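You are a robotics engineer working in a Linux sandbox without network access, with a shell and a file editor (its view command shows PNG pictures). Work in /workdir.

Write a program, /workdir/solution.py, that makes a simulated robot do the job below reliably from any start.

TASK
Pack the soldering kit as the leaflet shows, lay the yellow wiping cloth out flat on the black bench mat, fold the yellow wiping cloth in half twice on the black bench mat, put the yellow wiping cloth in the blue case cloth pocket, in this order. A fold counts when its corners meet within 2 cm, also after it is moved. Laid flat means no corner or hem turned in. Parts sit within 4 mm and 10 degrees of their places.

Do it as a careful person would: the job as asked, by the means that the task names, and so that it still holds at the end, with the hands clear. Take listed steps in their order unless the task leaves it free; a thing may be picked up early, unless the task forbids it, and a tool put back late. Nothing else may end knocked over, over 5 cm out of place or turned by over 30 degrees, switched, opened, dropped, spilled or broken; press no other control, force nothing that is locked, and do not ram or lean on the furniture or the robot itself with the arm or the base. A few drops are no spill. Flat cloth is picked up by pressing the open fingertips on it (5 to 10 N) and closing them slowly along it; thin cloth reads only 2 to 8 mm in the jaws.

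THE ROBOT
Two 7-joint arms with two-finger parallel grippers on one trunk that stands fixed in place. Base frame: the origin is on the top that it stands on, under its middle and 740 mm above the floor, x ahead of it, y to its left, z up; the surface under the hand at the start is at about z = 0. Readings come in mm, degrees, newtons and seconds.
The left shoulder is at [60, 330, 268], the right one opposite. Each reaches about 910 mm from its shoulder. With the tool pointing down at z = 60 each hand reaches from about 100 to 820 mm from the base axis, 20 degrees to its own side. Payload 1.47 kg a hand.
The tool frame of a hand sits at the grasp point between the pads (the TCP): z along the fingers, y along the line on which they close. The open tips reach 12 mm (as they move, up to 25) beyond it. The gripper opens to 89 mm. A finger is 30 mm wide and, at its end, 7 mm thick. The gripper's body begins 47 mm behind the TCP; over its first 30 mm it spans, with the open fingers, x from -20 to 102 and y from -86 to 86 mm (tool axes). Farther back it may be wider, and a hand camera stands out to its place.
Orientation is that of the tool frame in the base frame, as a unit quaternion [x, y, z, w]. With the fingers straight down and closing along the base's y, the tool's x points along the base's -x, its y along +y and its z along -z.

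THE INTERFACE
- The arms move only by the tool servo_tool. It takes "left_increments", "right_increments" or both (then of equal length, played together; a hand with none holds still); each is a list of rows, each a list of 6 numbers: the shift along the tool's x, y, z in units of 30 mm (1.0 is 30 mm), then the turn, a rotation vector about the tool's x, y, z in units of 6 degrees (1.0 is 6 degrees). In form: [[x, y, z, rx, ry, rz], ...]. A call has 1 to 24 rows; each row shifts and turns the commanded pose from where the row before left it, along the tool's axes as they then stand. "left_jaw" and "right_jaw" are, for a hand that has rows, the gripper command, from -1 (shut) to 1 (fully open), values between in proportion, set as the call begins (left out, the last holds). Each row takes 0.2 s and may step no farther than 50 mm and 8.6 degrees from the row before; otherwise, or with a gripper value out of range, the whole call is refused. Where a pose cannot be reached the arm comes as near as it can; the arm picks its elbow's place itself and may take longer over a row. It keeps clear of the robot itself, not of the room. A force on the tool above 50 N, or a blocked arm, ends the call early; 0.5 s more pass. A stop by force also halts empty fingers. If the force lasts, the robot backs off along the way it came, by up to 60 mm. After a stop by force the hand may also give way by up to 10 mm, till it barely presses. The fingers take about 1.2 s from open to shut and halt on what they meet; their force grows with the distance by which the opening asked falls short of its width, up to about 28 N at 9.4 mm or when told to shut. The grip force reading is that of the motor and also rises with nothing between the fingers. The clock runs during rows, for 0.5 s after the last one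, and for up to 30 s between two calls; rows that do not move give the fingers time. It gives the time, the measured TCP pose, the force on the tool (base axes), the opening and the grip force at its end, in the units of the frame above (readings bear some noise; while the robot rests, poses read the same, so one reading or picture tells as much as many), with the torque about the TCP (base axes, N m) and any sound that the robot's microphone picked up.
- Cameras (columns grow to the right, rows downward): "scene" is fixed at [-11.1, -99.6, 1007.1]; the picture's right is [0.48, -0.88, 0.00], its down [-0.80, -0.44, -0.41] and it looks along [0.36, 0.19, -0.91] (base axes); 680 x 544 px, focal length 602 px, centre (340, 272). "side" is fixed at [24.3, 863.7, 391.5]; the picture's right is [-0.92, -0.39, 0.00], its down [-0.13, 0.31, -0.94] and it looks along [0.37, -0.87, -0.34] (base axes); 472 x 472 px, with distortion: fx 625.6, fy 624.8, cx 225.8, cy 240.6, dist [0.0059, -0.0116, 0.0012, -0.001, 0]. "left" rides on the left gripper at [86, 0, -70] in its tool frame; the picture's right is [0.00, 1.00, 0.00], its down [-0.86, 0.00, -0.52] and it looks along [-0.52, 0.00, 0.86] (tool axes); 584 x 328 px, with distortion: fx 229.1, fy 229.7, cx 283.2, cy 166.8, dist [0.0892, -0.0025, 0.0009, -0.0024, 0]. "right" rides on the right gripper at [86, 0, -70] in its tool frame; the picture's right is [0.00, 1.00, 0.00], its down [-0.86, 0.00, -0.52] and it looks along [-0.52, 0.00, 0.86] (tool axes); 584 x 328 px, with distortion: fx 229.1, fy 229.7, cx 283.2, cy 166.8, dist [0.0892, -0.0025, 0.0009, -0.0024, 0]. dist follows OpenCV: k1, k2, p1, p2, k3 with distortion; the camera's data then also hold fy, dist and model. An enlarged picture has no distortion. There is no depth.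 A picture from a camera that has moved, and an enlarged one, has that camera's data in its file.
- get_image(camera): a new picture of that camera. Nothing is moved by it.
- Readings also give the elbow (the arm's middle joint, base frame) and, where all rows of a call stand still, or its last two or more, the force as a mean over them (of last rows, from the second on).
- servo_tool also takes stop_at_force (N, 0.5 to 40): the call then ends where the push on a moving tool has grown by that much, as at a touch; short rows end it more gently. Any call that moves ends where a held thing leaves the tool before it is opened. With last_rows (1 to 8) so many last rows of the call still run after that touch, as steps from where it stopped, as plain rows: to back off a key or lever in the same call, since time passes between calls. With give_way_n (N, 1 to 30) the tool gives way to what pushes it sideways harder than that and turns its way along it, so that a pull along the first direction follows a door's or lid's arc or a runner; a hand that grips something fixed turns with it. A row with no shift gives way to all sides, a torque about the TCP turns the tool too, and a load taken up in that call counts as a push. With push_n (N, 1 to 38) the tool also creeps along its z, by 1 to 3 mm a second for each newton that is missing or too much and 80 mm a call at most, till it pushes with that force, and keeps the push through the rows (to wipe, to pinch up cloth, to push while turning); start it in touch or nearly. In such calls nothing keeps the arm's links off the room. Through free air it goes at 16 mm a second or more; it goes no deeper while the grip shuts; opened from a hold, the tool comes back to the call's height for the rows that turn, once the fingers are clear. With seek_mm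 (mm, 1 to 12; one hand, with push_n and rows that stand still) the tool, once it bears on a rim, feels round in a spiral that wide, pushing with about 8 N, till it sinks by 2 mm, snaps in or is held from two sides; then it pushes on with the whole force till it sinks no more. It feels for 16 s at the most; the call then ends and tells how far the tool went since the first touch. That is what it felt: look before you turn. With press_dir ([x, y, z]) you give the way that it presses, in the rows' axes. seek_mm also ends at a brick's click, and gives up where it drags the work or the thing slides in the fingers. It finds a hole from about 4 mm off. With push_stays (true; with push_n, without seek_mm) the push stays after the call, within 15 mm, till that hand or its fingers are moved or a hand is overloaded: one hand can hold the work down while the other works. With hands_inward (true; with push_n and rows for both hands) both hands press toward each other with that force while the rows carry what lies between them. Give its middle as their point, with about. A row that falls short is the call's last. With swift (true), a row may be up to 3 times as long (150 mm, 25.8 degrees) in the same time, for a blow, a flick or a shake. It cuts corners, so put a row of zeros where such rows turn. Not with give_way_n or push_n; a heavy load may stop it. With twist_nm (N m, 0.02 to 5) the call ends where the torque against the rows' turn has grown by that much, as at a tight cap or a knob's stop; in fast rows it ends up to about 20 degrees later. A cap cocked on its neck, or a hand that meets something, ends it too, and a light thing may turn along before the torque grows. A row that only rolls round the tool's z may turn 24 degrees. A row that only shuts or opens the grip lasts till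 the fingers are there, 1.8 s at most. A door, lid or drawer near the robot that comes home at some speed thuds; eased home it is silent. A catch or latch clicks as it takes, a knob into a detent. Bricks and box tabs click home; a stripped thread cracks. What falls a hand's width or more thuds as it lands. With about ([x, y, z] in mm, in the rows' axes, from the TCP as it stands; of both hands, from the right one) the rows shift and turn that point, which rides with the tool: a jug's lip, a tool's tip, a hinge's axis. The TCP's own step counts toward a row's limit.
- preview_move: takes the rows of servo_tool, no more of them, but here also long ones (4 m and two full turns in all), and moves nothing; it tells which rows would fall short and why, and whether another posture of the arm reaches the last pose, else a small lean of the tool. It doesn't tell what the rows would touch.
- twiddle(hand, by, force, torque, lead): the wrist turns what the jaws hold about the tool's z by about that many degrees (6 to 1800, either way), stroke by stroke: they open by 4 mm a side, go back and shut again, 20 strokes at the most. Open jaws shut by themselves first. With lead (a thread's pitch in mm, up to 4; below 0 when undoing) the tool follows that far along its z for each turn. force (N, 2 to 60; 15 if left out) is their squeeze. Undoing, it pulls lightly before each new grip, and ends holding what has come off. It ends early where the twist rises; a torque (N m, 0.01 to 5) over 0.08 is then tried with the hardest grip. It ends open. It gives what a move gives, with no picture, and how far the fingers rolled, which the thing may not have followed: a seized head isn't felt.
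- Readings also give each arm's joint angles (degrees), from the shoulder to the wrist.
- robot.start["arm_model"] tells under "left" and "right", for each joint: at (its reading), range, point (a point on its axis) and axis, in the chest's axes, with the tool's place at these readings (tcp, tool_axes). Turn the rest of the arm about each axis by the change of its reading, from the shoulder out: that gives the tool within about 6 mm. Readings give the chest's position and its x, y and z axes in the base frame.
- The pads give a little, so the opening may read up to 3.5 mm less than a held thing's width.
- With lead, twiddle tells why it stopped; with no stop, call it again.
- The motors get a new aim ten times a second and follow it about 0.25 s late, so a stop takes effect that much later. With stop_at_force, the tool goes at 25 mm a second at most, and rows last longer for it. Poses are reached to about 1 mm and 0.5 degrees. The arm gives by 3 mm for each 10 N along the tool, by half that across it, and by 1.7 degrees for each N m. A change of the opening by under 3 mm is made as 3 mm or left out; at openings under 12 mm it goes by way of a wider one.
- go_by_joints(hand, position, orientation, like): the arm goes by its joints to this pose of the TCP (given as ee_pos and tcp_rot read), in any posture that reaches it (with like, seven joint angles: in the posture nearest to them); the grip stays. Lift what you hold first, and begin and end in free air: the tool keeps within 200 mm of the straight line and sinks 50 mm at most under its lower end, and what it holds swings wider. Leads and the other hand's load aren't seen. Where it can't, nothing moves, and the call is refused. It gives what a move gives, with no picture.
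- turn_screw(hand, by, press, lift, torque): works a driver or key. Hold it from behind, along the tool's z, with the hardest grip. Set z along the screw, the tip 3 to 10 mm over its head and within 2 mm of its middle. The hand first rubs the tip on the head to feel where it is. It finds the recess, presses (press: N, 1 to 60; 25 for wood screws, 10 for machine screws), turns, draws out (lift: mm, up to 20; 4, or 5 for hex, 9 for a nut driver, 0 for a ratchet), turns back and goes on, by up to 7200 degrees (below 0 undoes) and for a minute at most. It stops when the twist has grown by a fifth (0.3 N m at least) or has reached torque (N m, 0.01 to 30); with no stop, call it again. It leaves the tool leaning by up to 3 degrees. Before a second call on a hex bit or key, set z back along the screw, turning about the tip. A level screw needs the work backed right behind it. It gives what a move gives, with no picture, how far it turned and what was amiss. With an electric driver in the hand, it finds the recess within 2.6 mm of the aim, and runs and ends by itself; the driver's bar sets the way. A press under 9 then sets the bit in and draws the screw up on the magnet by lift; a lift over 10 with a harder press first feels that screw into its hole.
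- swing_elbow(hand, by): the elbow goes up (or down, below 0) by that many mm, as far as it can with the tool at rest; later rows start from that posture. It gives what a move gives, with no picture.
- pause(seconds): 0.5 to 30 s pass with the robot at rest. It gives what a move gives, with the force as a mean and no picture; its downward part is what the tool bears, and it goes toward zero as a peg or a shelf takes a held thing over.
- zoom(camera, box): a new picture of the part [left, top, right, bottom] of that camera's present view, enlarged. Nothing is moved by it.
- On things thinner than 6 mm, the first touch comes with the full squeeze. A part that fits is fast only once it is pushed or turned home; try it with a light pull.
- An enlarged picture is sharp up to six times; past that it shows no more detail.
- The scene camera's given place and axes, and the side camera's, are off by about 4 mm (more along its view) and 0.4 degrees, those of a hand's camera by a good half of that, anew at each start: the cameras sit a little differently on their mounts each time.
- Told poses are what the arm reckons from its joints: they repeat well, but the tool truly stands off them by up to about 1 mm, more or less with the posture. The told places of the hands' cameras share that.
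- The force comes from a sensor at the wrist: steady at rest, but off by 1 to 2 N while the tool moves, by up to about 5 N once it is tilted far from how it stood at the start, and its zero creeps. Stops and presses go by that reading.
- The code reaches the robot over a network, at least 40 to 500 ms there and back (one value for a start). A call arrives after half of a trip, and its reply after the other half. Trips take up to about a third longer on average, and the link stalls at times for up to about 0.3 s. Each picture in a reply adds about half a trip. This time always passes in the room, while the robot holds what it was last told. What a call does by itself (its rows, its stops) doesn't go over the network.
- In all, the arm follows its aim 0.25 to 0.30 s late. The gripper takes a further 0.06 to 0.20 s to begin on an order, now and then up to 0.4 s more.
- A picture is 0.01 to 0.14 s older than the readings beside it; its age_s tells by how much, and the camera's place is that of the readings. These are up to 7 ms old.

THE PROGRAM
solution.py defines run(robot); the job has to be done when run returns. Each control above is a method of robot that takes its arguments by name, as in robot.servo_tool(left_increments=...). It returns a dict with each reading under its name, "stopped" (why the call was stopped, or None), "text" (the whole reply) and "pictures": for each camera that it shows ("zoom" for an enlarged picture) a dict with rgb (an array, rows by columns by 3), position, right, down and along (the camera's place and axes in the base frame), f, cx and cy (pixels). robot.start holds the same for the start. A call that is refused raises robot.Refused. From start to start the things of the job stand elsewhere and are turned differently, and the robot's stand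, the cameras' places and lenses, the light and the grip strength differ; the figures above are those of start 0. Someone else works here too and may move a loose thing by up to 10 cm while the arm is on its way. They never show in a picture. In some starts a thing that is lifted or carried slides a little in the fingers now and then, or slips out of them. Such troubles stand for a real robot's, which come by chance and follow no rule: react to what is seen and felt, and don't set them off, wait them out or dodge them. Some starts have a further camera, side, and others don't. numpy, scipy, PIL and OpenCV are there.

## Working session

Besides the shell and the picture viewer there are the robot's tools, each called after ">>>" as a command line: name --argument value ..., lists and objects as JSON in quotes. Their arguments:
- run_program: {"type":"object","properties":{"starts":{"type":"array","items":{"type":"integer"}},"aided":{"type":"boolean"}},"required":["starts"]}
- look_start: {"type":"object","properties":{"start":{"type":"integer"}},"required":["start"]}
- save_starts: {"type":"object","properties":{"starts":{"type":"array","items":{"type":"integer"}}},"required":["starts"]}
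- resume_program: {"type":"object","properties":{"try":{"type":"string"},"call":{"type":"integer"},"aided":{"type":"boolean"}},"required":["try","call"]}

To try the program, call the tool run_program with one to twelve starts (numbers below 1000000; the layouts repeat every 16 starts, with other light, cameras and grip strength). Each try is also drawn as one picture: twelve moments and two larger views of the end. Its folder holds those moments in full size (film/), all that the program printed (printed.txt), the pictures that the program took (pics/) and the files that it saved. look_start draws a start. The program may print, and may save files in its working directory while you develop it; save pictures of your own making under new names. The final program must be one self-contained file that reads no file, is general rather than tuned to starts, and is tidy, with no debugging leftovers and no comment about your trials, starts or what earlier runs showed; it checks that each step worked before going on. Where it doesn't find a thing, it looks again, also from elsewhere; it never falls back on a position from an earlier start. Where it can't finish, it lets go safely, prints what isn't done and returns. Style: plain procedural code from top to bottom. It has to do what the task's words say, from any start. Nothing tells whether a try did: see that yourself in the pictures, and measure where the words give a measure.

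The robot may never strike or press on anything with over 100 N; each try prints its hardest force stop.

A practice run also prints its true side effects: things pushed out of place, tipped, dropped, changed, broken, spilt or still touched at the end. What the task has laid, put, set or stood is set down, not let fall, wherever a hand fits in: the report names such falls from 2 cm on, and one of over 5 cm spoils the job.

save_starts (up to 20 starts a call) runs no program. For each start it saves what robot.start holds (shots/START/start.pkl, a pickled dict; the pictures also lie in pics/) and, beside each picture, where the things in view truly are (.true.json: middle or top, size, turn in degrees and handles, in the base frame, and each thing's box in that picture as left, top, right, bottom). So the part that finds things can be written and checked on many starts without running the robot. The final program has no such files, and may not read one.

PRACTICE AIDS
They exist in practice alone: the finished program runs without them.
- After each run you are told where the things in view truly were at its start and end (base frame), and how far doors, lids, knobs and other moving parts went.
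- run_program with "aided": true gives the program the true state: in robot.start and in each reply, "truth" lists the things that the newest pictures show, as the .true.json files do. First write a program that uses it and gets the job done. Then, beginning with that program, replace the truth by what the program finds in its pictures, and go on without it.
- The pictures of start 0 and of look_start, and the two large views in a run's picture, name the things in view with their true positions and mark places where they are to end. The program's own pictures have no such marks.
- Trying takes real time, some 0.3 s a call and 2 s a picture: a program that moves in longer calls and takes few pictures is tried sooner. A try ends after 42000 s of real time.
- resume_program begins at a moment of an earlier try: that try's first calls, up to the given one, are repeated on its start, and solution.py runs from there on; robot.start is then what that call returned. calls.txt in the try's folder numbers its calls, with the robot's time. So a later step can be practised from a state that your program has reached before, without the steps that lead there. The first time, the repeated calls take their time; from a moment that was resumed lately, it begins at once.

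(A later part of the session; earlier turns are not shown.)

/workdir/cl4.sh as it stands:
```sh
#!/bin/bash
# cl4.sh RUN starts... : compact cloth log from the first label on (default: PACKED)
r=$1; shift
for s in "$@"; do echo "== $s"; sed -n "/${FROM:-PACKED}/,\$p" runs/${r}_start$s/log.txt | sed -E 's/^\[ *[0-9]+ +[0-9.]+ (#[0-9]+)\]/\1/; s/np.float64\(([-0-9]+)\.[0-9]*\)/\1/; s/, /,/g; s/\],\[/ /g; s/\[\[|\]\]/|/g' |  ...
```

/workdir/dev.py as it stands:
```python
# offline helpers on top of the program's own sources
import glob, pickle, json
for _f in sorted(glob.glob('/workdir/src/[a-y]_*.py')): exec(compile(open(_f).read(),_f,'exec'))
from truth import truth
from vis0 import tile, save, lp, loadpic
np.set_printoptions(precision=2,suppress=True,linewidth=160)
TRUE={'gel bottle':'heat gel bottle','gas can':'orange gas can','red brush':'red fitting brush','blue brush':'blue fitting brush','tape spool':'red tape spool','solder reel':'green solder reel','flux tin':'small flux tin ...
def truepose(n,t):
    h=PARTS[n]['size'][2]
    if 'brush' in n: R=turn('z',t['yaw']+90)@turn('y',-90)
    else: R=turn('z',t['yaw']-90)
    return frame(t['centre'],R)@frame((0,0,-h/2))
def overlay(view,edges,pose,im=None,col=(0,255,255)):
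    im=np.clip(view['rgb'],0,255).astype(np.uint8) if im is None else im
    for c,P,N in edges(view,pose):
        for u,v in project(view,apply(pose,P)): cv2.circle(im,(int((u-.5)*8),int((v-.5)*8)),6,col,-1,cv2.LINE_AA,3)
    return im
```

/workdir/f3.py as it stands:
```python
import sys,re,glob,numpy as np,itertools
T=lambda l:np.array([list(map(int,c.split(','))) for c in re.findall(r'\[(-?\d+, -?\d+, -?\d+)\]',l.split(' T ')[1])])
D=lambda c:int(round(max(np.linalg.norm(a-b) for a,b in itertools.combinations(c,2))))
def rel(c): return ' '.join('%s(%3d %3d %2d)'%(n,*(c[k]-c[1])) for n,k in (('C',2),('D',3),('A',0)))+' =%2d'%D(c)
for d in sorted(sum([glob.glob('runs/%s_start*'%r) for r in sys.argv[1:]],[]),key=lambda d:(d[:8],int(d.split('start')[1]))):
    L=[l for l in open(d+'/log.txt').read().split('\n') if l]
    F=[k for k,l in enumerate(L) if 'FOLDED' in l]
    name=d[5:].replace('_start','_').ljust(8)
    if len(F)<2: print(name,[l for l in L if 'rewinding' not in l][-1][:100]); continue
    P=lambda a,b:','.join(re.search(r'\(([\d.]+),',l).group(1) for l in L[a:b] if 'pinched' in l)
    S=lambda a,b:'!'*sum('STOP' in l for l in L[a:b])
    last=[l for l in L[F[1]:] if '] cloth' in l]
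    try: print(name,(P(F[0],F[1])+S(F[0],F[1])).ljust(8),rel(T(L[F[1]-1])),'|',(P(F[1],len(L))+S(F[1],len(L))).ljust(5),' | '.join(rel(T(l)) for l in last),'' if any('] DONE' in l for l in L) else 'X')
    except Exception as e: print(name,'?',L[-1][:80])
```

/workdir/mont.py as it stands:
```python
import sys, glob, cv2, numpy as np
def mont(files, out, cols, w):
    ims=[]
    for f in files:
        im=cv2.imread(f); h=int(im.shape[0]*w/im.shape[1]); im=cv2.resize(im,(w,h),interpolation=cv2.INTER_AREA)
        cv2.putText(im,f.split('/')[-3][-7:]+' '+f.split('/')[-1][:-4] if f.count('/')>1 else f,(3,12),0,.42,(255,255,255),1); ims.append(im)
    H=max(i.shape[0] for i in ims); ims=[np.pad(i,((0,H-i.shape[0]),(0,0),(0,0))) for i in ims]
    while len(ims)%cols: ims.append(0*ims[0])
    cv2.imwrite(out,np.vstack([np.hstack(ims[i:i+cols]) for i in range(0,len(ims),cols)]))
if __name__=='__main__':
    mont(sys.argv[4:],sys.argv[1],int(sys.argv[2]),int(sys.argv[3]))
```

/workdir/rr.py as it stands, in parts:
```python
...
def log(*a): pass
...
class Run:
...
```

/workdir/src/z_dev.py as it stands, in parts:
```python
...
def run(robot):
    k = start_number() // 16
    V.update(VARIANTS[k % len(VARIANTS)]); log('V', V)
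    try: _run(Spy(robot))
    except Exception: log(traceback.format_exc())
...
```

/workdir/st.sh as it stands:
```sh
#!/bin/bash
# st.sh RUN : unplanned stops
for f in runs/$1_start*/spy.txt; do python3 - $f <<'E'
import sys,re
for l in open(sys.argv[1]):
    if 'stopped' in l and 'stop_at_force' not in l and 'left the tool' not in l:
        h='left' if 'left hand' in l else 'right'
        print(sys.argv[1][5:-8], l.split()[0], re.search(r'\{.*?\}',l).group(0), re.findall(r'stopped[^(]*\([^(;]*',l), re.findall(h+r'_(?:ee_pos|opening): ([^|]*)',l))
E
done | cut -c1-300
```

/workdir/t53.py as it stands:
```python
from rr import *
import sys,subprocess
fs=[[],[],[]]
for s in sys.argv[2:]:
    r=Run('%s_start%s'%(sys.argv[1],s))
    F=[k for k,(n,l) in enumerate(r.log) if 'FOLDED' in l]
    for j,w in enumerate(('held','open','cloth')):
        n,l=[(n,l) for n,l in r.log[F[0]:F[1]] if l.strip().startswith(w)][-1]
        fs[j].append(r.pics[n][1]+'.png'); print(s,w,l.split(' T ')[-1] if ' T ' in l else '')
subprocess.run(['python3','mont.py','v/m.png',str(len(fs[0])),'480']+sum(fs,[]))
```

>>> run_program --starts '[2,19,37,56,70,91,103,121,140,159,173,176]' --aided true

```text
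start 2: the program ran to its end; ended at 647 s after 376 calls; force stops 0; side effects: none; picture: runs/042_start2/film.png
truly, at the start (base frame, mm): orange gas can middle [353.0, -46.0, 55.0], turned 63.0 degrees; heat gel bottle middle [300.0, 157.0, 40.0], turned 151.0 degrees; red fitting brush middle [269.0, 68.0, 13.0], turned -103.0 degrees; blue fitting brush middle [240.0, -13.0, 13.0], turned -92.0 degrees; small flux tin middle [386.0, 68.0, 18.0], turned -91.0 degrees; green solder reel middle [393.0, 159.0, 23.0], turned 167.0 degrees; red tape spool middle [424.0, -3.0, 14.0], turned -36.0 degrees; brown abrasive block middle [174.0, -62.0, 15.0], turned -7.0 degrees; small olive box middle [197.0, 145.0, 16.0], turned -27.0 degrees; yellow wiping cloth middle [309.0, -221.0, 6.0], its own corners [[175.0, -148.0, 3.0], [168.0, -327.0, 1.0], [441.0, -354.0, 1.0], [446.0, -119.0, 4.0]], 64% lying open; black bench mat top [322.0, 0.0, 2.0], turned 90.0 degrees; blue case cloth pocket top [431.0, 330.0, 4.0], turned 90.0 degrees; soldering kit leaflet middle [595.0, -10.0, 133.0], turned -90.0 degrees; yellow pipe tail middle [363.0, -386.0, 49.0], turned 90.0 degrees; blue pipe tail middle [311.0, -386.0, 49.0], turned 90.0 degrees; red pipe tail middle [259.0, -386.0, 49.0], turned 90.0 degrees
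truly, at the end (base frame, mm): orange gas can middle [315.0, 405.0, 57.0], turned 65.0 degrees; heat gel bottle middle [315.0, 345.0, 42.0], turned 150.0 degrees; red fitting brush middle [315.0, 293.0, 64.0], turned 136.0 degrees; blue fitting brush middle [315.0, 249.0, 64.0], turned -180.0 degrees; small flux tin middle [338.0, 30.0, 18.0], turned -94.0 degrees; green solder reel middle [399.0, 199.0, 24.0], turned -174.0 degrees; red tape spool middle [255.0, 259.0, 16.0], turned -44.0 degrees; brown abrasive block middle [174.0, -62.0, 15.0], turned -7.0 degrees; small olive box middle [197.0, 145.0, 16.0], turned -27.0 degrees; yellow wiping cloth middle [309.0, -221.0, 6.0], its own corners [[175.0, -148.0, 3.0], [168.0, -327.0, 1.0], [441.0, -354.0, 1.0], [446.0, -119.0, 4.0]], 64% lying open; black bench mat top [322.0, 0.0, 2.0], turned 90.0 degrees; blue case cloth pocket top [431.0, 333.0, 4.0], turned 90.0 degrees; manifold leaflet middle [509.0, -670.0, 133.0], turned -90.0 degrees; new cartridge middle [205.0, 665.0, 30.0], turned 90.0 degrees; push-fit stop end middle [194.0, -553.0, 15.0], turned 90.0 degrees; blue pipe tail middle [311.0, -386.0, 49.0], turned 90.0 degrees
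Not done: the solder reel is not packed

start 19: the program ran to its end; ended at 795 s after 589 calls; force stops 0; side effects: none; picture: runs/042_start19/film.png
truly, at the start (base frame, mm): orange gas can middle [390.0, 126.0, 55.0], turned 40.0 degrees; heat gel bottle middle [376.0, 191.0, 40.0], turned 178.0 degrees; red fitting brush middle [274.0, 161.0, 13.0], turned -105.0 degrees; blue fitting brush middle [270.0, 102.0, 13.0], turned -94.0 degrees; small flux tin middle [361.0, 23.0, 18.0], turned -59.0 degrees; green solder reel middle [417.0, 265.0, 23.0], turned 90.0 degrees; red tape spool middle [172.0, 187.0, 14.0], turned -177.0 degrees; brown abrasive block middle [213.0, 31.0, 15.0], turned -50.0 degrees; small olive box middle [217.0, 251.0, 16.0], turned -154.0 degrees; yellow wiping cloth middle [257.0, -123.0, 10.0], its own corners [[124.0, -45.0, 1.0], [117.0, -227.0, 1.0], [390.0, -250.0, 1.0], [392.0, -16.0, 3.0]], 64% lying open; black bench mat top [322.0, 100.0, 2.0], turned 90.0 degrees; blue case cloth pocket top [431.0, 430.0, 4.0], turned 90.0 degrees; soldering kit leaflet middle [595.0, 90.0, 133.0], turned -90.0 degrees; blue soldering case middle [345.0, 430.0, 19.0], turned -90.0 degrees; yellow pipe tail middle [363.0, -286.0, 49.0], turned 90.0 degrees; blue pipe tail middle [311.0, -286.0, 49.0], turned 90.0 degrees
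truly, at the end (base frame, mm): orange gas can middle [315.0, 505.0, 57.0], turned 42.0 degrees; heat gel bottle middle [316.0, 443.0, 42.0], turned 177.0 degrees; red fitting brush middle [314.0, 392.0, 64.0], turned 180.0 degrees; blue fitting brush middle [316.0, 348.0, 64.0], turned 179.0 degrees; small flux tin middle [252.0, 499.0, 20.0], turned -59.0 degrees; green solder reel middle [252.0, 425.0, 25.0], turned 89.0 degrees; red tape spool middle [253.0, 357.0, 16.0], turned -41.0 degrees; brown abrasive block middle [196.0, 477.0, 17.0], turned -91.0 degrees; small olive box middle [195.0, 375.0, 18.0], turned -88.0 degrees; yellow wiping cloth middle [412.0, 416.0, 9.0], its own corners [[478.0, 354.0, 20.0], [478.0, 334.0, 5.0], [481.0, 331.0, 6.0], [460.0, 326.0, 15.0]], 27% lying open; black bench mat top [322.0, 100.0, 2.0], turned 90.0 degrees; blue case cloth pocket top [431.0, 430.0, 4.0], turned 90.0 degrees; manifold leaflet middle [509.0, -570.0, 133.0], turned -90.0 degrees; push-fit stop end middle [194.0, -559.0, 15.0], turned 90.0 degrees; yellow valve handle middle [188.0, -610.0, 10.0], turned -99.0 degrees; push-fit stop end middle [182.0, -506.0, 15.0], turned 90.0 degrees

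start 37: the program ran to its end; ended at 599 s after 365 calls; force stops 0; side effects: none; picture: runs/042_start37/film.png
truly, at the start (base frame, mm): orange gas can middle [144.0, -132.0, 54.0], turned -35.0 degrees; heat gel bottle middle [379.0, -120.0, 40.0], turned -20.0 degrees; red fitting brush middle [277.0, -82.0, 13.0], turned -87.0 degrees; blue fitting brush middle [264.0, -140.0, 13.0], turned -89.0 degrees; small flux tin middle [361.0, -231.0, 18.0], turned -56.0 degrees; green solder reel middle [396.0, -12.0, 23.0], turned 59.0 degrees; red tape spool middle [308.0, -8.0, 14.0], turned 142.0 degrees; brown abrasive block middle [266.0, -235.0, 15.0], turned 95.0 degrees; small olive box middle [193.0, 25.0, 16.0], turned -14.0 degrees; yellow wiping cloth middle [296.0, -385.0, 9.0], its own corners [[164.0, -305.0, 3.0], [154.0, -486.0, 1.0], [426.0, -516.0, 1.0], [434.0, -282.0, 3.0]], 64% lying open; black bench mat top [323.0, -150.0, 2.0], turned 90.0 degrees; blue case cloth pocket top [431.0, 180.0, 4.0], turned 90.0 degrees; yellow pipe tail middle [363.0, -536.0, 49.0], turned 90.0 degrees; blue pipe tail middle [311.0, -536.0, 49.0], turned 90.0 degrees; blue soldering case middle [345.0, 180.0, 19.0], turned -90.0 degrees; soldering kit leaflet middle [595.0, -160.0, 133.0], turned -90.0 degrees
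truly, at the end (base frame, mm): orange gas can middle [316.0, 254.0, 57.0], turned -35.0 degrees; heat gel bottle middle [314.0, 192.0, 42.0], turned -20.0 degrees; red fitting brush middle [316.0, 142.0, 64.0], turned 179.0 degrees; blue fitting brush middle [316.0, 97.0, 64.0], turned 178.0 degrees; small flux tin middle [361.0, -231.0, 18.0], turned -56.0 degrees; green solder reel middle [297.0, 25.0, 25.0], turned 105.0 degrees; red tape spool middle [252.0, 108.0, 16.0], turned 155.0 degrees; brown abrasive block middle [266.0, -235.0, 15.0], turned 95.0 degrees; small olive box middle [382.0, -91.0, 16.0], turned -75.0 degrees; yellow wiping cloth middle [296.0, -385.0, 9.0], its own corners [[164.0, -305.0, 3.0], [154.0, -486.0, 1.0], [426.0, -516.0, 1.0], [434.0, -282.0, 3.0]], 64% lying open; black bench mat top [323.0, -150.0, 2.0], turned 90.0 degrees; blue case cloth pocket top [432.0, 180.0, 4.0], turned 90.0 degrees; pressure reducer leaflet middle [469.0, 655.0, 133.0], turned -90.0 degrees; blue pipe tail middle [311.0, -536.0, 49.0], turned 90.0 degrees; yellow pipe tail middle [363.0, -536.0, 49.0], turned 90.0 degrees; red pipe tail middle [259.0, -536.0, 49.0], turned 90.0 degrees
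Not done: the solder reel is not packed

start 56: the program ran to its end; ended at 835 s after 461 calls; force stops 2, the hardest at 50 N; side effects: none; picture: runs/042_start56/film.png
truly, at the start (base frame, mm): orange gas can middle [393.0, 209.0, 55.0], turned 156.0 degrees; heat gel bottle middle [258.0, 232.0, 40.0], turned -124.0 degrees; red fitting brush middle [275.0, 175.0, 13.0], turned -90.0 degrees; blue fitting brush middle [278.0, 135.0, 13.0], turned -90.0 degrees; small flux tin middle [440.0, 27.0, 18.0], turned -74.0 degrees; green solder reel middle [411.0, 129.0, 23.0], turned -109.0 degrees; red tape spool middle [297.0, 6.0, 14.0], turned -52.0 degrees; brown abrasive block middle [185.0, 56.0, 15.0], turned 13.0 degrees; small olive box middle [153.0, 169.0, 16.0], turned -138.0 degrees; yellow wiping cloth middle [262.0, -131.0, 9.0], its own corners [[128.0, -57.0, 1.0], [123.0, -239.0, 1.0], [396.0, -259.0, 1.0], [395.0, -24.0, 3.0]], 63% lying open; black bench mat top [322.0, 100.0, 2.0], turned 90.0 degrees; blue case cloth pocket top [431.0, 430.0, 4.0], turned 90.0 degrees; blue soldering case middle [345.0, 430.0, 19.0], turned -90.0 degrees; soldering kit leaflet middle [595.0, 90.0, 133.0], turned -90.0 degrees; yellow pipe tail middle [363.0, -286.0, 49.0], turned 90.0 degrees; blue pipe tail middle [311.0, -286.0, 49.0], turned 90.0 degrees
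truly, at the end (base frame, mm): orange gas can middle [314.0, 505.0, 57.0], turned 156.0 degrees; heat gel bottle middle [315.0, 443.0, 42.0], turned -124.0 degrees; red fitting brush middle [315.0, 392.0, 64.0], turned -177.0 degrees; blue fitting brush middle [315.0, 347.0, 64.0], turned -178.0 degrees; small flux tin middle [253.0, 500.0, 20.0], turned -75.0 degrees; green solder reel middle [253.0, 426.0, 25.0], turned -109.0 degrees; red tape spool middle [253.0, 357.0, 16.0], turned -52.0 degrees; brown abrasive block middle [196.0, 477.0, 17.0], turned 90.0 degrees; small olive box middle [197.0, 376.0, 18.0], turned 90.0 degrees; yellow wiping cloth middle [411.0, 438.0, 9.0], its own corners [[468.0, 365.0, 17.0], [482.0, 354.0, 5.0], [485.0, 351.0, 6.0], [466.0, 365.0, 11.0]], 28% lying open; black bench mat top [322.0, 100.0, 2.0], turned 90.0 degrees; blue case cloth pocket top [431.0, 430.0, 4.0], turned 90.0 degrees; manifold leaflet middle [509.0, -570.0, 133.0], turned -90.0 degrees; yellow valve handle middle [188.0, -610.0, 10.0], turned -99.0 degrees; blue soldering case middle [345.0, 430.0, 19.0], turned -90.0 degrees; push-fit stop end middle [182.0, -400.0, 15.0], turned 90.0 degrees

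start 70: the program ran to its end; ended at 630 s after 388 calls; force stops 0; side effects: none; picture: runs/042_start70/film.png
truly, at the start (base frame, mm): orange gas can middle [426.0, -42.0, 55.0], turned -14.0 degrees; heat gel bottle middle [400.0, 42.0, 40.0], turned 58.0 degrees; red fitting brush middle [299.0, 77.0, 13.0], turned -91.0 degrees; blue fitting brush middle [295.0, 28.0, 13.0], turned -90.0 degrees; small flux tin middle [338.0, -61.0, 18.0], turned -90.0 degrees; green solder reel middle [388.0, 146.0, 23.0], turned -134.0 degrees; red tape spool middle [233.0, -70.0, 14.0], turned 8.0 degrees; brown abrasive block middle [169.0, -12.0, 15.0], turned 106.0 degrees; small olive box middle [293.0, 140.0, 16.0], turned -148.0 degrees; yellow wiping cloth middle [309.0, -221.0, 6.0], its own corners [[175.0, -148.0, 3.0], [167.0, -327.0, 1.0], [441.0, -354.0, 1.0], [446.0, -120.0, 4.0]], 64% lying open; black bench mat top [322.0, 0.0, 2.0], turned 90.0 degrees; blue case cloth pocket top [431.0, 330.0, 4.0], turned 90.0 degrees; soldering kit leaflet middle [595.0, -10.0, 133.0], turned -90.0 degrees; blue soldering case middle [345.0, 330.0, 19.0], turned -90.0 degrees; yellow pipe tail middle [363.0, -386.0, 49.0], turned 90.0 degrees; blue pipe tail middle [311.0, -386.0, 49.0], turned 90.0 degrees
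truly, at the end (base frame, mm): orange gas can middle [314.0, 404.0, 57.0], turned -15.0 degrees; heat gel bottle middle [315.0, 343.0, 42.0], turned 58.0 degrees; red fitting brush middle [316.0, 293.0, 64.0], turned -179.0 degrees; blue fitting brush middle [315.0, 249.0, 64.0], turned -180.0 degrees; small flux tin middle [252.0, 401.0, 20.0], turned -96.0 degrees; green solder reel middle [253.0, 326.0, 25.0], turned -134.0 degrees; red tape spool middle [254.0, 257.0, 16.0], turned 24.0 degrees; brown abrasive block middle [196.0, 378.0, 17.0], turned 90.0 degrees; small olive box middle [196.0, 275.0, 18.0], turned -90.0 degrees; yellow wiping cloth middle [414.0, 325.0, 9.0], its own corners [[492.0, 273.0, 16.0], [477.0, 237.0, 5.0], [484.0, 236.0, 5.0], [478.0, 255.0, 12.0]], 28% lying open; black bench mat top [322.0, 0.0, 2.0], turned 90.0 degrees; blue case cloth pocket top [432.0, 330.0, 4.0], turned 90.0 degrees; manifold leaflet middle [509.0, -670.0, 133.0], turned -90.0 degrees; new cartridge middle [205.0, 665.0, 30.0], turned 90.0 degrees; push-fit stop end middle [194.0, -553.0, 15.0], turned 90.0 degrees; blue pipe tail middle [311.0, -386.0, 49.0], turned 90.0 degrees

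start 91: the program ran to its end; ended at 589 s after 396 calls; force stops 0; side effects: none; picture: runs/042_start91/film.png
truly, at the start (base frame, mm): orange gas can middle [417.0, -236.0, 55.0], turned -126.0 degrees; heat gel bottle middle [177.0, -150.0, 40.0], turned 168.0 degrees; red fitting brush middle [275.0, -120.0, 13.0], turned -89.0 degrees; blue fitting brush middle [278.0, -178.0, 13.0], turned -83.0 degrees; small flux tin middle [385.0, -163.0, 18.0], turned 90.0 degrees; green solder reel middle [430.0, -90.0, 23.0], turned 159.0 degrees; red tape spool middle [346.0, -257.0, 14.0], turned 71.0 degrees; brown abrasive block middle [208.0, -238.0, 15.0], turned 170.0 degrees; small olive box middle [268.0, -49.0, 16.0], turned -135.0 degrees; yellow wiping cloth middle [309.0, -421.0, 6.0], its own corners [[175.0, -348.0, 3.0], [167.0, -527.0, 1.0], [441.0, -554.0, 1.0], [446.0, -320.0, 4.0]], 64% lying open; black bench mat top [322.0, -200.0, 2.0], turned 90.0 degrees; blue case cloth pocket top [431.0, 130.0, 4.0], turned 90.0 degrees; yellow pipe tail middle [363.0, -586.0, 49.0], turned 90.0 degrees; blue pipe tail middle [311.0, -586.0, 49.0], turned 90.0 degrees; blue soldering case middle [345.0, 130.0, 19.0], turned -90.0 degrees; soldering kit leaflet middle [595.0, -210.0, 133.0], turned -90.0 degrees
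truly, at the end (base frame, mm): orange gas can middle [315.0, 203.0, 57.0], turned -125.0 degrees; heat gel bottle middle [315.0, 143.0, 42.0], turned 164.0 degrees; red fitting brush middle [314.0, 92.0, 64.0], turned 178.0 degrees; blue fitting brush middle [314.0, 47.0, 64.0], turned 178.0 degrees; small flux tin middle [252.0, 200.0, 20.0], turned 89.0 degrees; green solder reel middle [253.0, 126.0, 25.0], turned 159.0 degrees; red tape spool middle [252.0, 57.0, 16.0], turned 74.0 degrees; brown abrasive block middle [197.0, 177.0, 17.0], turned 90.0 degrees; small olive box middle [196.0, 76.0, 18.0], turned -90.0 degrees; yellow wiping cloth middle [418.0, 142.0, 9.0], its own corners [[484.0, 73.0, 16.0], [490.0, 62.0, 5.0], [493.0, 61.0, 6.0], [476.0, 66.0, 11.0]], 27% lying open; black bench mat top [322.0, -200.0, 2.0], turned 90.0 degrees; blue case cloth pocket top [431.0, 130.0, 4.0], turned 90.0 degrees; pressure reducer leaflet middle [469.0, 605.0, 133.0], turned -90.0 degrees; blue pipe tail middle [311.0, -586.0, 49.0], turned 90.0 degrees; yellow pipe tail middle [363.0, -586.0, 49.0], turned 90.0 degrees; red pipe tail middle [259.0, -586.0, 49.0], turned 90.0 degrees

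start 103: the program ran to its end; ended at 700 s after 419 calls; force stops 0; side effects: none; picture: runs/042_start103/film.png
truly, at the start (base frame, mm): orange gas can middle [412.0, 37.0, 55.0], turned 143.0 degrees; heat gel bottle middle [316.0, 139.0, 40.0], turned -6.0 degrees; red fitting brush middle [275.0, 75.0, 13.0], turned -90.0 degrees; blue fitting brush middle [299.0, 27.0, 13.0], turned -87.0 degrees; small flux tin middle [343.0, -44.0, 18.0], turned 78.0 degrees; green solder reel middle [194.0, 127.0, 23.0], turned 86.0 degrees; red tape spool middle [417.0, 113.0, 14.0], turned -161.0 degrees; brown abrasive block middle [213.0, -64.0, 15.0], turned -103.0 degrees; small olive box middle [252.0, 148.0, 16.0], turned -88.0 degrees; yellow wiping cloth middle [321.0, -236.0, 10.0], its own corners [[188.0, -158.0, 3.0], [180.0, -338.0, 1.0], [453.0, -365.0, 1.0], [459.0, -132.0, 3.0]], 64% lying open; black bench mat top [322.0, 0.0, 2.0], turned 90.0 degrees; blue case cloth pocket top [431.0, 330.0, 4.0], turned 90.0 degrees; soldering kit leaflet middle [595.0, -10.0, 133.0], turned -90.0 degrees; yellow pipe tail middle [363.0, -386.0, 49.0], turned 90.0 degrees; blue soldering case middle [345.0, 330.0, 19.0], turned -90.0 degrees; blue pipe tail middle [311.0, -386.0, 49.0], turned 90.0 degrees
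truly, at the end (base frame, mm): orange gas can middle [315.0, 405.0, 57.0], turned 142.0 degrees; heat gel bottle middle [315.0, 343.0, 42.0], turned -6.0 degrees; red fitting brush middle [315.0, 291.0, 64.0], turned 180.0 degrees; blue fitting brush middle [315.0, 248.0, 64.0], turned 179.0 degrees; small flux tin middle [253.0, 400.0, 20.0], turned 79.0 degrees; green solder reel middle [252.0, 326.0, 25.0], turned 57.0 degrees; red tape spool middle [252.0, 257.0, 16.0], turned -149.0 degrees; brown abrasive block middle [196.0, 379.0, 17.0], turned -90.0 degrees; small olive box middle [195.0, 274.0, 18.0], turned -90.0 degrees; yellow wiping cloth middle [414.0, 323.0, 9.0], its own corners [[482.0, 256.0, 20.0], [484.0, 242.0, 5.0], [485.0, 236.0, 6.0], [477.0, 252.0, 12.0]], 27% lying open; black bench mat top [322.0, 0.0, 2.0], turned 90.0 degrees; blue case cloth pocket top [431.0, 330.0, 4.0], turned 90.0 degrees; manifold leaflet middle [509.0, -670.0, 133.0], turned -90.0 degrees; new cartridge middle [205.0, 665.0, 30.0], turned 90.0 degrees; push-fit stop end middle [194.0, -553.0, 15.0], turned 90.0 degrees; blue pipe tail middle [311.0, -386.0, 49.0], turned 90.0 degrees

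start 121: the program ran to its end; ended at 678 s after 386 calls; force stops 0; side effects: none; picture: runs/042_start121/film.png
truly, at the start (base frame, mm): orange gas can middle [422.0, 76.0, 55.0], turned -108.0 degrees; heat gel bottle middle [442.0, 143.0, 40.0], turned -30.0 degrees; red fitting brush middle [272.0, 73.0, 13.0], turned -88.0 degrees; blue fitting brush middle [283.0, 17.0, 13.0], turned -102.0 degrees; small flux tin middle [434.0, -56.0, 18.0], turned -84.0 degrees; green solder reel middle [345.0, 158.0, 23.0], turned -143.0 degrees; red tape spool middle [342.0, -101.0, 14.0], turned 2.0 degrees; brown abrasive block middle [157.0, -32.0, 15.0], turned 14.0 degrees; small olive box middle [204.0, 136.0, 16.0], turned -97.0 degrees; yellow wiping cloth middle [309.0, -221.0, 6.0], its own corners [[175.0, -148.0, 3.0], [168.0, -327.0, 1.0], [441.0, -354.0, 1.0], [446.0, -119.0, 4.0]], 64% lying open; black bench mat top [322.0, 0.0, 2.0], turned 90.0 degrees; blue case cloth pocket top [431.0, 330.0, 4.0], turned 90.0 degrees; soldering kit leaflet middle [595.0, -10.0, 133.0], turned -90.0 degrees; blue soldering case middle [345.0, 330.0, 19.0], turned -90.0 degrees; yellow pipe tail middle [363.0, -386.0, 49.0], turned 90.0 degrees; blue pipe tail middle [311.0, -386.0, 49.0], turned 90.0 degrees
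truly, at the end (base frame, mm): orange gas can middle [315.0, 404.0, 57.0], turned -110.0 degrees; heat gel bottle middle [314.0, 343.0, 42.0], turned -31.0 degrees; red fitting brush middle [315.0, 293.0, 64.0], turned -178.0 degrees; blue fitting brush middle [315.0, 248.0, 64.0], turned 179.0 degrees; small flux tin middle [252.0, 400.0, 20.0], turned -81.0 degrees; green solder reel middle [252.0, 326.0, 25.0], turned -167.0 degrees; red tape spool middle [252.0, 258.0, 16.0], turned 17.0 degrees; brown abrasive block middle [197.0, 379.0, 17.0], turned 90.0 degrees; small olive box middle [197.0, 276.0, 18.0], turned -90.0 degrees; yellow wiping cloth middle [413.0, 333.0, 9.0], its own corners [[468.0, 262.0, 33.0], [485.0, 256.0, 6.0], [488.0, 253.0, 7.0], [468.0, 251.0, 12.0]], 26% lying open; black bench mat top [322.0, 0.0, 2.0], turned 90.0 degrees; blue case cloth pocket top [431.0, 330.0, 4.0], turned 90.0 degrees; manifold leaflet middle [509.0, -670.0, 133.0], turned -90.0 degrees; new cartridge middle [205.0, 665.0, 30.0], turned 90.0 degrees; pressure reducer leaflet middle [468.0, 805.0, 133.0], turned -90.0 degrees; blue pipe tail middle [311.0, -386.0, 49.0], turned 90.0 degrees

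start 140: the program ran to its end; ended at 625 s after 396 calls; force stops 0; side effects: none; picture: runs/042_start140/film.png
truly, at the start (base frame, mm): orange gas can middle [455.0, -57.0, 55.0], turned 147.0 degrees; heat gel bottle middle [426.0, 22.0, 40.0], turned 18.0 degrees; red fitting brush middle [281.0, 63.0, 13.0], turned -71.0 degrees; blue fitting brush middle [280.0, 0.0, 13.0], turned -90.0 degrees; small flux tin middle [353.0, -80.0, 18.0], turned 10.0 degrees; green solder reel middle [382.0, 130.0, 23.0], turned -97.0 degrees; red tape spool middle [153.0, -70.0, 14.0], turned 13.0 degrees; brown abrasive block middle [244.0, -71.0, 15.0], turned 41.0 degrees; small olive box middle [214.0, 135.0, 16.0], turned -163.0 degrees; yellow wiping cloth middle [309.0, -221.0, 6.0], its own corners [[175.0, -148.0, 3.0], [168.0, -327.0, 1.0], [441.0, -354.0, 1.0], [446.0, -119.0, 4.0]], 64% lying open; black bench mat top [322.0, 0.0, 2.0], turned 90.0 degrees; blue case cloth pocket top [431.0, 330.0, 4.0], turned 90.0 degrees; soldering kit leaflet middle [595.0, -10.0, 133.0], turned -90.0 degrees; blue soldering case middle [345.0, 330.0, 19.0], turned -90.0 degrees; yellow pipe tail middle [363.0, -386.0, 49.0], turned 90.0 degrees; blue pipe tail middle [311.0, -386.0, 49.0], turned 90.0 degrees
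truly, at the end (base frame, mm): orange gas can middle [314.0, 405.0, 57.0], turned 147.0 degrees; heat gel bottle middle [314.0, 343.0, 42.0], turned 17.0 degrees; red fitting brush middle [315.0, 292.0, 64.0], turned 179.0 degrees; blue fitting brush middle [315.0, 247.0, 64.0], turned 179.0 degrees; small flux tin middle [253.0, 400.0, 20.0], turned 10.0 degrees; green solder reel middle [252.0, 326.0, 25.0], turned -98.0 degrees; red tape spool middle [251.0, 257.0, 16.0], turned 30.0 degrees; brown abrasive block middle [197.0, 379.0, 17.0], turned 90.0 degrees; small olive box middle [195.0, 275.0, 18.0], turned -90.0 degrees; yellow wiping cloth middle [412.0, 342.0, 12.0], its own corners [[486.0, 267.0, 13.0], [474.0, 252.0, 6.0], [478.0, 249.0, 6.0], [448.0, 357.0, 16.0]], 27% lying open; black bench mat top [322.0, 0.0, 2.0], turned 90.0 degrees; blue case cloth pocket top [431.0, 330.0, 4.0], turned 90.0 degrees; manifold leaflet middle [509.0, -670.0, 133.0], turned -90.0 degrees; new cartridge middle [205.0, 665.0, 30.0], turned 90.0 degrees; blue pipe tail middle [311.0, -386.0, 49.0], turned 90.0 degrees; yellow pipe tail middle [363.0, -386.0, 49.0], turned 90.0 degrees

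start 159: the program ran to its end; ended at 697 s after 423 calls; force stops 1, the hardest at 50 N; side effects: none; picture: runs/042_start159/film.png
truly, at the start (base frame, mm): orange gas can middle [439.0, -145.0, 55.0], turned 21.0 degrees; heat gel bottle middle [458.0, 14.0, 40.0], turned 153.0 degrees; red fitting brush middle [272.0, -26.0, 13.0], turned -97.0 degrees; blue fitting brush middle [237.0, -79.0, 13.0], turned -85.0 degrees; small flux tin middle [353.0, -159.0, 18.0], turned -89.0 degrees; green solder reel middle [388.0, -37.0, 23.0], turned -59.0 degrees; red tape spool middle [203.0, 37.0, 14.0], turned -10.0 degrees; brown abrasive block middle [301.0, 50.0, 15.0], turned -175.0 degrees; small olive box middle [260.0, -192.0, 16.0], turned -12.0 degrees; yellow wiping cloth middle [309.0, -321.0, 6.0], its own corners [[175.0, -248.0, 3.0], [168.0, -427.0, 1.0], [441.0, -454.0, 1.0], [446.0, -219.0, 4.0]], 64% lying open; black bench mat top [323.0, -100.0, 2.0], turned 90.0 degrees; blue case cloth pocket top [431.0, 230.0, 4.0], turned 90.0 degrees; yellow pipe tail middle [363.0, -486.0, 49.0], turned 90.0 degrees; blue pipe tail middle [311.0, -486.0, 49.0], turned 90.0 degrees; white pipe liner middle [363.0, -534.0, 17.0], turned 90.0 degrees; red pipe tail middle [259.0, -486.0, 49.0], turned 90.0 degrees
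truly, at the end (base frame, mm): orange gas can middle [314.0, 305.0, 57.0], turned 20.0 degrees; heat gel bottle middle [314.0, 243.0, 42.0], turned 154.0 degrees; red fitting brush middle [316.0, 192.0, 64.0], turned -173.0 degrees; blue fitting brush middle [316.0, 149.0, 64.0], turned -179.0 degrees; small flux tin middle [252.0, 300.0, 20.0], turned -89.0 degrees; green solder reel middle [253.0, 226.0, 25.0], turned -60.0 degrees; red tape spool middle [254.0, 157.0, 16.0], turned -11.0 degrees; brown abrasive block middle [195.0, 277.0, 17.0], turned 91.0 degrees; small olive box middle [197.0, 176.0, 18.0], turned -90.0 degrees; yellow wiping cloth middle [395.0, -100.0, 6.0], its own corners [[443.0, 75.0, 3.0], [456.0, -261.0, 3.0], [458.0, -268.0, 3.0], [448.0, 69.0, 12.0]], 50% lying open; black bench mat top [323.0, -100.0, 2.0], turned 90.0 degrees; blue case cloth pocket top [431.0, 230.0, 4.0], turned 90.0 degrees; blue pipe tail middle [311.0, -486.0, 49.0], turned 90.0 degrees; yellow pipe tail middle [363.0, -486.0, 49.0], turned 90.0 degrees; pressure reducer leaflet middle [468.0, 705.0, 133.0], turned -90.0 degrees; red pipe tail middle [259.0, -486.0, 49.0], turned 90.0 degrees
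Not done: the cloth is not folded

start 173: the program ran to its end; ended at 745 s after 413 calls; force stops 0; side effects: none; picture: runs/042_start173/film.png
truly, at the start (base frame, mm): orange gas can middle [250.0, 136.0, 55.0], turned -14.0 degrees; heat gel bottle middle [410.0, 126.0, 40.0], turned 23.0 degrees; red fitting brush middle [288.0, 69.0, 13.0], turned -90.0 degrees; blue fitting brush middle [286.0, -3.0, 13.0], turned -90.0 degrees; small flux tin middle [402.0, 56.0, 18.0], turned -2.0 degrees; green solder reel middle [356.0, -70.0, 23.0], turned 85.0 degrees; red tape spool middle [154.0, 45.0, 14.0], turned 54.0 degrees; brown abrasive block middle [247.0, -91.0, 15.0], turned -33.0 degrees; small olive box middle [165.0, 146.0, 16.0], turned -16.0 degrees; yellow wiping cloth middle [339.0, -221.0, 10.0], its own corners [[207.0, -139.0, 3.0], [196.0, -319.0, 1.0], [468.0, -352.0, 1.0], [479.0, -119.0, 3.0]], 64% lying open; black bench mat top [323.0, 0.0, 2.0], turned 90.0 degrees; blue case cloth pocket top [431.0, 330.0, 4.0], turned 90.0 degrees; soldering kit leaflet middle [595.0, -10.0, 133.0], turned -90.0 degrees; yellow pipe tail middle [363.0, -386.0, 49.0], turned 90.0 degrees; blue soldering case middle [345.0, 330.0, 19.0], turned -90.0 degrees; blue pipe tail middle [311.0, -386.0, 49.0], turned 90.0 degrees
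truly, at the end (base frame, mm): orange gas can middle [315.0, 405.0, 57.0], turned -14.0 degrees; heat gel bottle middle [315.0, 344.0, 42.0], turned 23.0 degrees; red fitting brush middle [315.0, 293.0, 64.0], turned 180.0 degrees; blue fitting brush middle [316.0, 247.0, 64.0], turned 23.0 degrees; small flux tin middle [253.0, 399.0, 20.0], turned -4.0 degrees; green solder reel middle [253.0, 327.0, 25.0], turned 85.0 degrees; red tape spool middle [253.0, 258.0, 16.0], turned 54.0 degrees; brown abrasive block middle [196.0, 378.0, 17.0], turned -90.0 degrees; small olive box middle [195.0, 276.0, 18.0], turned -91.0 degrees; yellow wiping cloth middle [412.0, 341.0, 10.0], its own corners [[474.0, 271.0, 24.0], [483.0, 260.0, 5.0], [488.0, 265.0, 5.0], [472.0, 265.0, 12.0]], 25% lying open; black bench mat top [323.0, 0.0, 2.0], turned 90.0 degrees; blue case cloth pocket top [432.0, 330.0, 4.0], turned 90.0 degrees; manifold leaflet middle [509.0, -670.0, 133.0], turned -90.0 degrees; new cartridge middle [205.0, 665.0, 30.0], turned 90.0 degrees; blue pipe tail middle [311.0, -386.0, 49.0], turned 90.0 degrees; yellow pipe tail middle [363.0, -386.0, 49.0], turned 90.0 degrees

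start 176: the program ran to its end; ended at 648 s after 403 calls; force stops 0; side effects: none; picture: runs/042_start176/film.png
truly, at the start (base frame, mm): orange gas can middle [416.0, -84.0, 55.0], turned -84.0 degrees; heat gel bottle middle [418.0, 152.0, 40.0], turned -45.0 degrees; red fitting brush middle [262.0, 80.0, 13.0], turned -93.0 degrees; blue fitting brush middle [235.0, 25.0, 13.0], turned -85.0 degrees; small flux tin middle [388.0, 42.0, 18.0], turned 101.0 degrees; green solder reel middle [335.0, 143.0, 23.0], turned 116.0 degrees; red tape spool middle [408.0, -26.0, 14.0], turned -177.0 degrees; brown abrasive block middle [288.0, -53.0, 15.0], turned -81.0 degrees; small olive box middle [221.0, 144.0, 16.0], turned 37.0 degrees; yellow wiping cloth middle [309.0, -221.0, 6.0], its own corners [[175.0, -148.0, 3.0], [167.0, -327.0, 1.0], [441.0, -354.0, 1.0], [446.0, -120.0, 4.0]], 64% lying open; black bench mat top [322.0, 0.0, 2.0], turned 90.0 degrees; blue case cloth pocket top [431.0, 330.0, 4.0], turned 90.0 degrees; soldering kit leaflet middle [595.0, -10.0, 133.0], turned -90.0 degrees; blue soldering case middle [345.0, 330.0, 19.0], turned -90.0 degrees; yellow pipe tail middle [363.0, -386.0, 49.0], turned 90.0 degrees; blue pipe tail middle [311.0, -386.0, 49.0], turned 90.0 degrees
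truly, at the end (base frame, mm): orange gas can middle [315.0, 405.0, 57.0], turned -84.0 degrees; heat gel bottle middle [315.0, 343.0, 42.0], turned -45.0 degrees; red fitting brush middle [314.0, 292.0, 64.0], turned 179.0 degrees; blue fitting brush middle [315.0, 249.0, 64.0], turned 179.0 degrees; small flux tin middle [251.0, 400.0, 20.0], turned 104.0 degrees; green solder reel middle [252.0, 326.0, 25.0], turned 117.0 degrees; red tape spool middle [253.0, 257.0, 16.0], turned -146.0 degrees; brown abrasive block middle [196.0, 378.0, 17.0], turned -90.0 degrees; small olive box middle [196.0, 275.0, 18.0], turned 90.0 degrees; yellow wiping cloth middle [415.0, 325.0, 8.0], its own corners [[486.0, 277.0, 21.0], [465.0, 236.0, 5.0], [495.0, 237.0, 5.0], [488.0, 253.0, 13.0]], 30% lying open; black bench mat top [322.0, 0.0, 2.0], turned 90.0 degrees; blue case cloth pocket top [431.0, 330.0, 4.0], turned 90.0 degrees; manifold leaflet middle [509.0, -670.0, 133.0], turned -90.0 degrees; new cartridge middle [205.0, 665.0, 30.0], turned 90.0 degrees; blue pipe tail middle [311.0, -386.0, 49.0], turned 90.0 degrees; push-fit stop end middle [194.0, -553.0, 15.0], turned 90.0 degrees
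```

```bash
cd /workdir; python3 f3.py 042; python3 f1.py 042; ./st.sh 042; for s in 19 56 70 91 103 121 140 159 173 176; do echo "== $s $(grep -o "'last4': [0-9]*\|'reach2': [0-9]*, 'reach4': [0-9]*" runs/042_start$s/log.txt | tr '\n' ' ')"; ./cl4.sh 042 $s | grep -B4 -m1 FOLDED | head -n 0; ./cl4.sh 042 $s | sed '/FOLDED/,$d' | grep ' T ' | tail -n 3 | sed -E 's/cloth \|[^|]*\|/cloth/' ; done
```

```text
042_2    [1759 640.5 #374] NOT DONE the solder reel is not packed
042_19   4.0      C(  4  -4  0) D(-13 -11 11) A(-12   4 19) =26 | 2.0   C(  3  -3  1) D(-18  -8 10) A(  0  20 15) =34 
042_37   [1589 592.4 #363] NOT DONE the solder reel is not packed
042_56   2.9      C(  2  -5  0) D(-19  -7  3) A(-22  -1 13) =28 | 4.0   C(  3  -3  1) D(-16  11  6) A(-14  11 12) =25 
042_70   1.9,2.8  C(  4   3  0) D( -2  12 14) A( -8  12 17) =23 | 9.9   C(  7  -1  0) D(  1  18  7) A( 15  36 11) =41 
042_91   3.2      C(  2  -5  0) D(-27 -18 14) A(-17  38 22) =57 | 4.1   C(  3  -1  1) D(-14   4  6) A( -6  11 11) =18 
042_103  4.9      C(  2  -8  0) D(-15  -4  7) A(-14   2 20) =27 | 5.2   C(  1  -6  1) D( -7  10  7) A( -2  14 15) =25 
042_121  3.1      C(  3  -2  1) D(-17 -13  5) A(-21   2 28) =36 | 3.1   C(  3  -3  1) D(-17  -5  6) A(-17   6 27) =34 
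042_140  2.1,3.1  C(  3  -7  0) D(-28  99 11) A(  1   4 18) =111 | 3.8   C(  4  -3  0) D(-26 105 10) A( 12  15  7) =113 
042_159  8.5,10.1,9.5,10.1 C(  2  -7  0) D( -8 330  9) A(-13 336  0) =343 |        X
042_173  2.3,3.6  C(  3  -5  0) D(-13  -9  6) A(-21   4 21) =33 | 3.6   C(  5   5  0) D(-11   5  7) A( -9  11 19) =24 
042_176  3.3      C( 32  -1  0) D( 23   1 10) A( 16  22 18) =33 | 10.3  C( 30   1  0) D( 23  17  8) A( 21  41 16) =49 
042_103   l x126.3 y 27.3 o0 41.3 sh  2.4/ 6 f 9.7  2.4| r x136.8 y 14.8 o0 41.6 sh  2.8/ 8 f11.2  2.4| AD [ 1 10 -5] BC [-2 10  0] 131 135 
042_121   l x134.4 y 23.5 o0 41.2 sh  2.9/ 6 f12.3  2.4| r x139.1 y 14.2 o0 42.0 sh  2.4/12 f11.5  2.4| AD [ 0  8 -5] BC [-1  4 -1] 135 135 
042_140   l x127.6 y 29.0 o0 41.6 sh  2.4/28 f 8.5  2.4| r x137.3 y 15.8 o0 41.6 sh  2.8/ 7 f11.3  2.4| AD [-4 13 -8] BC [-1 11 -1] 129 133 
042_159   l x133.8 y 17.1 o0 41.2 sh  2.9/ 7 f 8.8  2.3| r x136.0 y 15.2 o0 41.9 sh  2.3/12 f11.2  2.3| AD [ 0  9 -6] BC [-2  8  0] 134 137 
042_173   l x136.6 y 27.9 o0 42.8 sh  2.3/ 9 f10.1  2.3| r x135.9 y 17.1 o0 41.6 sh  2.7/ 3 f12.2  2.3| AD [-1  8  1] BC [-1  8 -1] 130 134 
042_176   l x114.5 y 31.7 o0 41.6 sh  3.3/ 3 f11.1  2.4| r x134.3 y 10.8 o0 42.9 sh  2.9/ 7 f10.8  2.4| AD [-20   1  -6] BC [-33   2   0] 119 147 
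042_19    l x139.9 y 24.7 o0 41.6 sh  2.4/10 f11.9  2.4| r x137.2 y 17.4 o0 41.1 sh  3.3/ 4 f 9.4  2.4| AD [ 1  9 -7] BC [-2 11  0] 131 133 
042_56    l x132.8 y 27.7 o0 42.0 sh  2.3/12 f10.1  2.3| r x138.7 y 16.9 o0 42.0 sh  2.9/11 f10.0  2.3| AD [ 2 12 -4] BC [-1 11  0] 133 133 
042_70    l x135.0 y 15.2 o0 41.5 sh  2.5/12 f11.2  2.5| r x139.8 y 15.3 o0 41.2 sh  2.5/12 f 9.1  2.5| AD [-2  7 -4] BC [-1  8 -1] 131 136 
042_91    l x138.6 y 26.8 o0 41.2 sh  2.8/ 6 f 9.8  2.4| r x134.3 y 14.6 o0 41.6 sh  2.8/ 8 f 9.7  2.4| AD [ 0  7 -3] BC [-1  8 -1] 134 132 
042_start159 #356 {'left_increments': 1, 'left_jaw': -0.844943820224719} ['stopped in row 1 (right hand): the force on the tool passed its limit at 50 N '] ['[321.3, -259.7, 27.8] ', '2.3 ']
042_start56 #324 {'left_increments': 10, 'push_n': 5} ['stopped in row 3 (left hand): the force on the tool passed its limit at 50 N '] ['[209.5, -49.7, 28.1] ', '0.0 ']
042_start56 #413 {'left_increments': 1, 'right_increments': 1, 'left_jaw': -0.844943820224719, 'right_jaw': -0.844943820224719} ['stopped in row 1 (left hand): the force on the tool passed its limit at 50 N '] ['[311.7, 238.5, 28.4] ', '3.6 ']
== 19 'last4': 8 'reach2': 46, 'reach4': 20 
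#519 cloth 0.980 T |-139,162,5 -134,-160,3 136,-170,3 139,160,3| 0.97
#534 cloth 0.973 T |-137,162,15 -134,-160,3 136,-170,3 137,162,3| 0.97
#552 cloth 0.504 T |130,176,3 132,-158,3 134,-169,3 129,167,10| 0.52
== 56 'last4': 8 'reach2': 32, 'reach4': 27 
#391 cloth 0.992 T |-140,172,3 -136,-167,3 135,-169,3 139,162,3| 0.98
#406 cloth 0.964 T |-143,161,13 -139,-159,3 134,-169,3 123,170,3| 0.96
#424 cloth 0.501 T |132,178,4 132,-161,3 133,-172,3 130,166,8| 0.52
== 70 'last4': 0 'reach2': 32, 'reach4': 35 
#306 cloth 0.980 T |-139,153,7 -134,-169,3 136,-172,3 140,162,3| 0.97
#321 cloth 0.973 T |-130,156,14 -135,-167,3 136,-172,3 139,162,3| 0.97
#337 cloth 0.503 T |129,173,3 134,-162,3 135,-170,4 131,166,7| 0.52
== 91 'last4': 8 'reach2': 46, 'reach4': 35 
#326 cloth 0.997 T |-141,157,10 -133,-178,3 135,-170,3 134,163,3| 0.99
#341 cloth 0.975 T |-143,155,7 -137,-163,3 135,-171,3 132,164,3| 0.98
#359 cloth 0.508 T |130,176,3 132,-161,3 133,-169,4 130,169,6| 0.51
== 103 'last4': 0 'reach2': 46, 'reach4': 20 
#349 cloth 0.988 T |-138,165,8 -134,-166,3 135,-169,3 139,164,3| 0.97
#364 cloth 0.942 T |-125,166,27 -139,-150,3 135,-168,3 135,165,3| 0.93
#382 cloth 0.498 T |128,178,3 132,-158,3 134,-168,3 127,168,8| 0.52
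== 121 'last4': 8 'reach2': 32, 'reach4': 20 
#316 cloth 0.979 T |-132,158,7 -136,-168,3 133,-171,3 142,162,3| 0.97
#331 cloth 0.967 T |-128,163,15 -137,-165,3 133,-171,3 140,163,3| 0.97
#349 cloth 0.508 T |131,175,3 134,-165,3 135,-169,4 131,167,8| 0.52
== 140 'last4': 0 'reach2': 32, 'reach4': 27 
#310 cloth 0.987 T |-137,159,7 -134,-165,3 135,-171,3 139,163,3| 0.99
#325 cloth 0.949 T |-131,162,13 -138,-152,3 135,-171,3 131,166,3| 0.94
#343 cloth 0.499 T |124,179,3 132,-158,3 133,-169,4 128,166,11| 0.51
== 159 'last4': 8 'reach2': 46, 'reach4': 27 
#334 cloth 0.994 T |-146,149,9 -134,-185,3 134,-172,3 128,160,3| 0.97
#349 cloth 0.978 T |-140,147,11 -137,-178,3 134,-173,3 128,160,3| 0.96
#367 cloth 0.511 T |129,175,4 133,-163,3 135,-171,3 129,166,10| 0.52
== 173 'last4': 0 'reach2': 32, 'reach4': 35 
#329 cloth 0.982 T |-137,163,7 -135,-171,3 135,-172,3 140,161,3| 0.99
#344 cloth 0.967 T |-133,166,6 -138,-162,3 135,-172,3 140,161,3| 0.98
#362 cloth 0.501 T |129,177,10 134,-160,3 135,-168,4 130,169,9| 0.52
== 176 'last4': 8 'reach2': 46, 'reach4': 35 
#333 cloth 0.994 T |-137,162,6 -135,-169,3 135,-172,3 141,161,3| 0.98
#348 cloth 0.938 T |-132,166,13 -140,-154,3 135,-169,3 117,169,3| 0.93
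#366 cloth 0.489 T |106,173,5 117,-162,3 150,-164,3 126,172,11| 0.51
```

```bash
cd /workdir && python3 t53.py 042 19 56 70 91 103 121 140 173 176 | grep -v cloth; python3 - <<'EOF'
import sys,subprocess
sys.path.insert(0,'/workdir')
from rr import *
fs=[]
for s in (19,56,70,91,103,121,140,173,176):
    r=Run('042_start%s'%s)
    F=[k for k,(n,l) in enumerate(r.log) if 'FOLDED' in l]
    n,l=[(n,l) for n,l in r.log[F[0]:F[1]] if l.strip().startswith('cloth')][-1]
    fs.append(r.pics[n][1]+'.png')
subprocess.run(['python3','mont.py','v/m.png','5','400']+fs)
EOF
```

```text
19 held [[123, -98, 16], [132, -158, 3], [135, -162, 3], [120, -91, 24]] 0.27
19 open [[115, -139, 36], [132, -158, 3], [136, -162, 3], [118, -168, 16]] 0.27
56 held [[109, -119, 42], [133, -161, 3], [135, -166, 3], [111, -122, 43]] 0.27
56 open [[111, -160, 19], [133, -161, 3], [135, -166, 3], [114, -168, 6]] 0.27
70 held [[111, -86, 47], [135, -162, 3], [139, -159, 3], [115, -139, 38]] 0.27
70 open [[116, -105, 52], [135, -162, 3], [139, -159, 3], [133, -150, 17]] 0.27
91 held [[120, -97, 8], [132, -161, 3], [134, -166, 3], [109, -94, 18]] 0.26
91 open [[119, -111, 10], [132, -161, 3], [134, -166, 3], [105, -179, 18]] 0.26
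103 held [[123, -88, 18], [132, -158, 3], [134, -166, 3], [120, -89, 26]] 0.28
103 open [[119, -156, 23], [133, -158, 3], [135, -166, 3], [118, -162, 9]] 0.28
121 held [[99, -98, 17], [134, -165, 3], [136, -167, 4], [109, -104, 38]] 0.26
121 open [[113, -163, 31], [134, -165, 3], [137, -167, 4], [117, -178, 8]] 0.26
140 held [[138, -99, 24], [132, -158, 3], [135, -165, 3], [104, -59, 14]] 0.27
140 open [[131, -153, 23], [132, -158, 3], [135, -165, 3], [104, -59, 13]] 0.27
173 held [[88, -83, 22], [134, -160, 3], [136, -165, 4], [95, -79, 24]] 0.26
173 open [[111, -153, 28], [134, -160, 3], [137, -165, 3], [121, -169, 9]] 0.26
176 held [[121, -88, 21], [117, -162, 3], [149, -162, 3], [122, -83, 19]] 0.29
176 open [[133, -137, 24], [117, -162, 3], [149, -163, 3], [140, -161, 13]] 0.29
```

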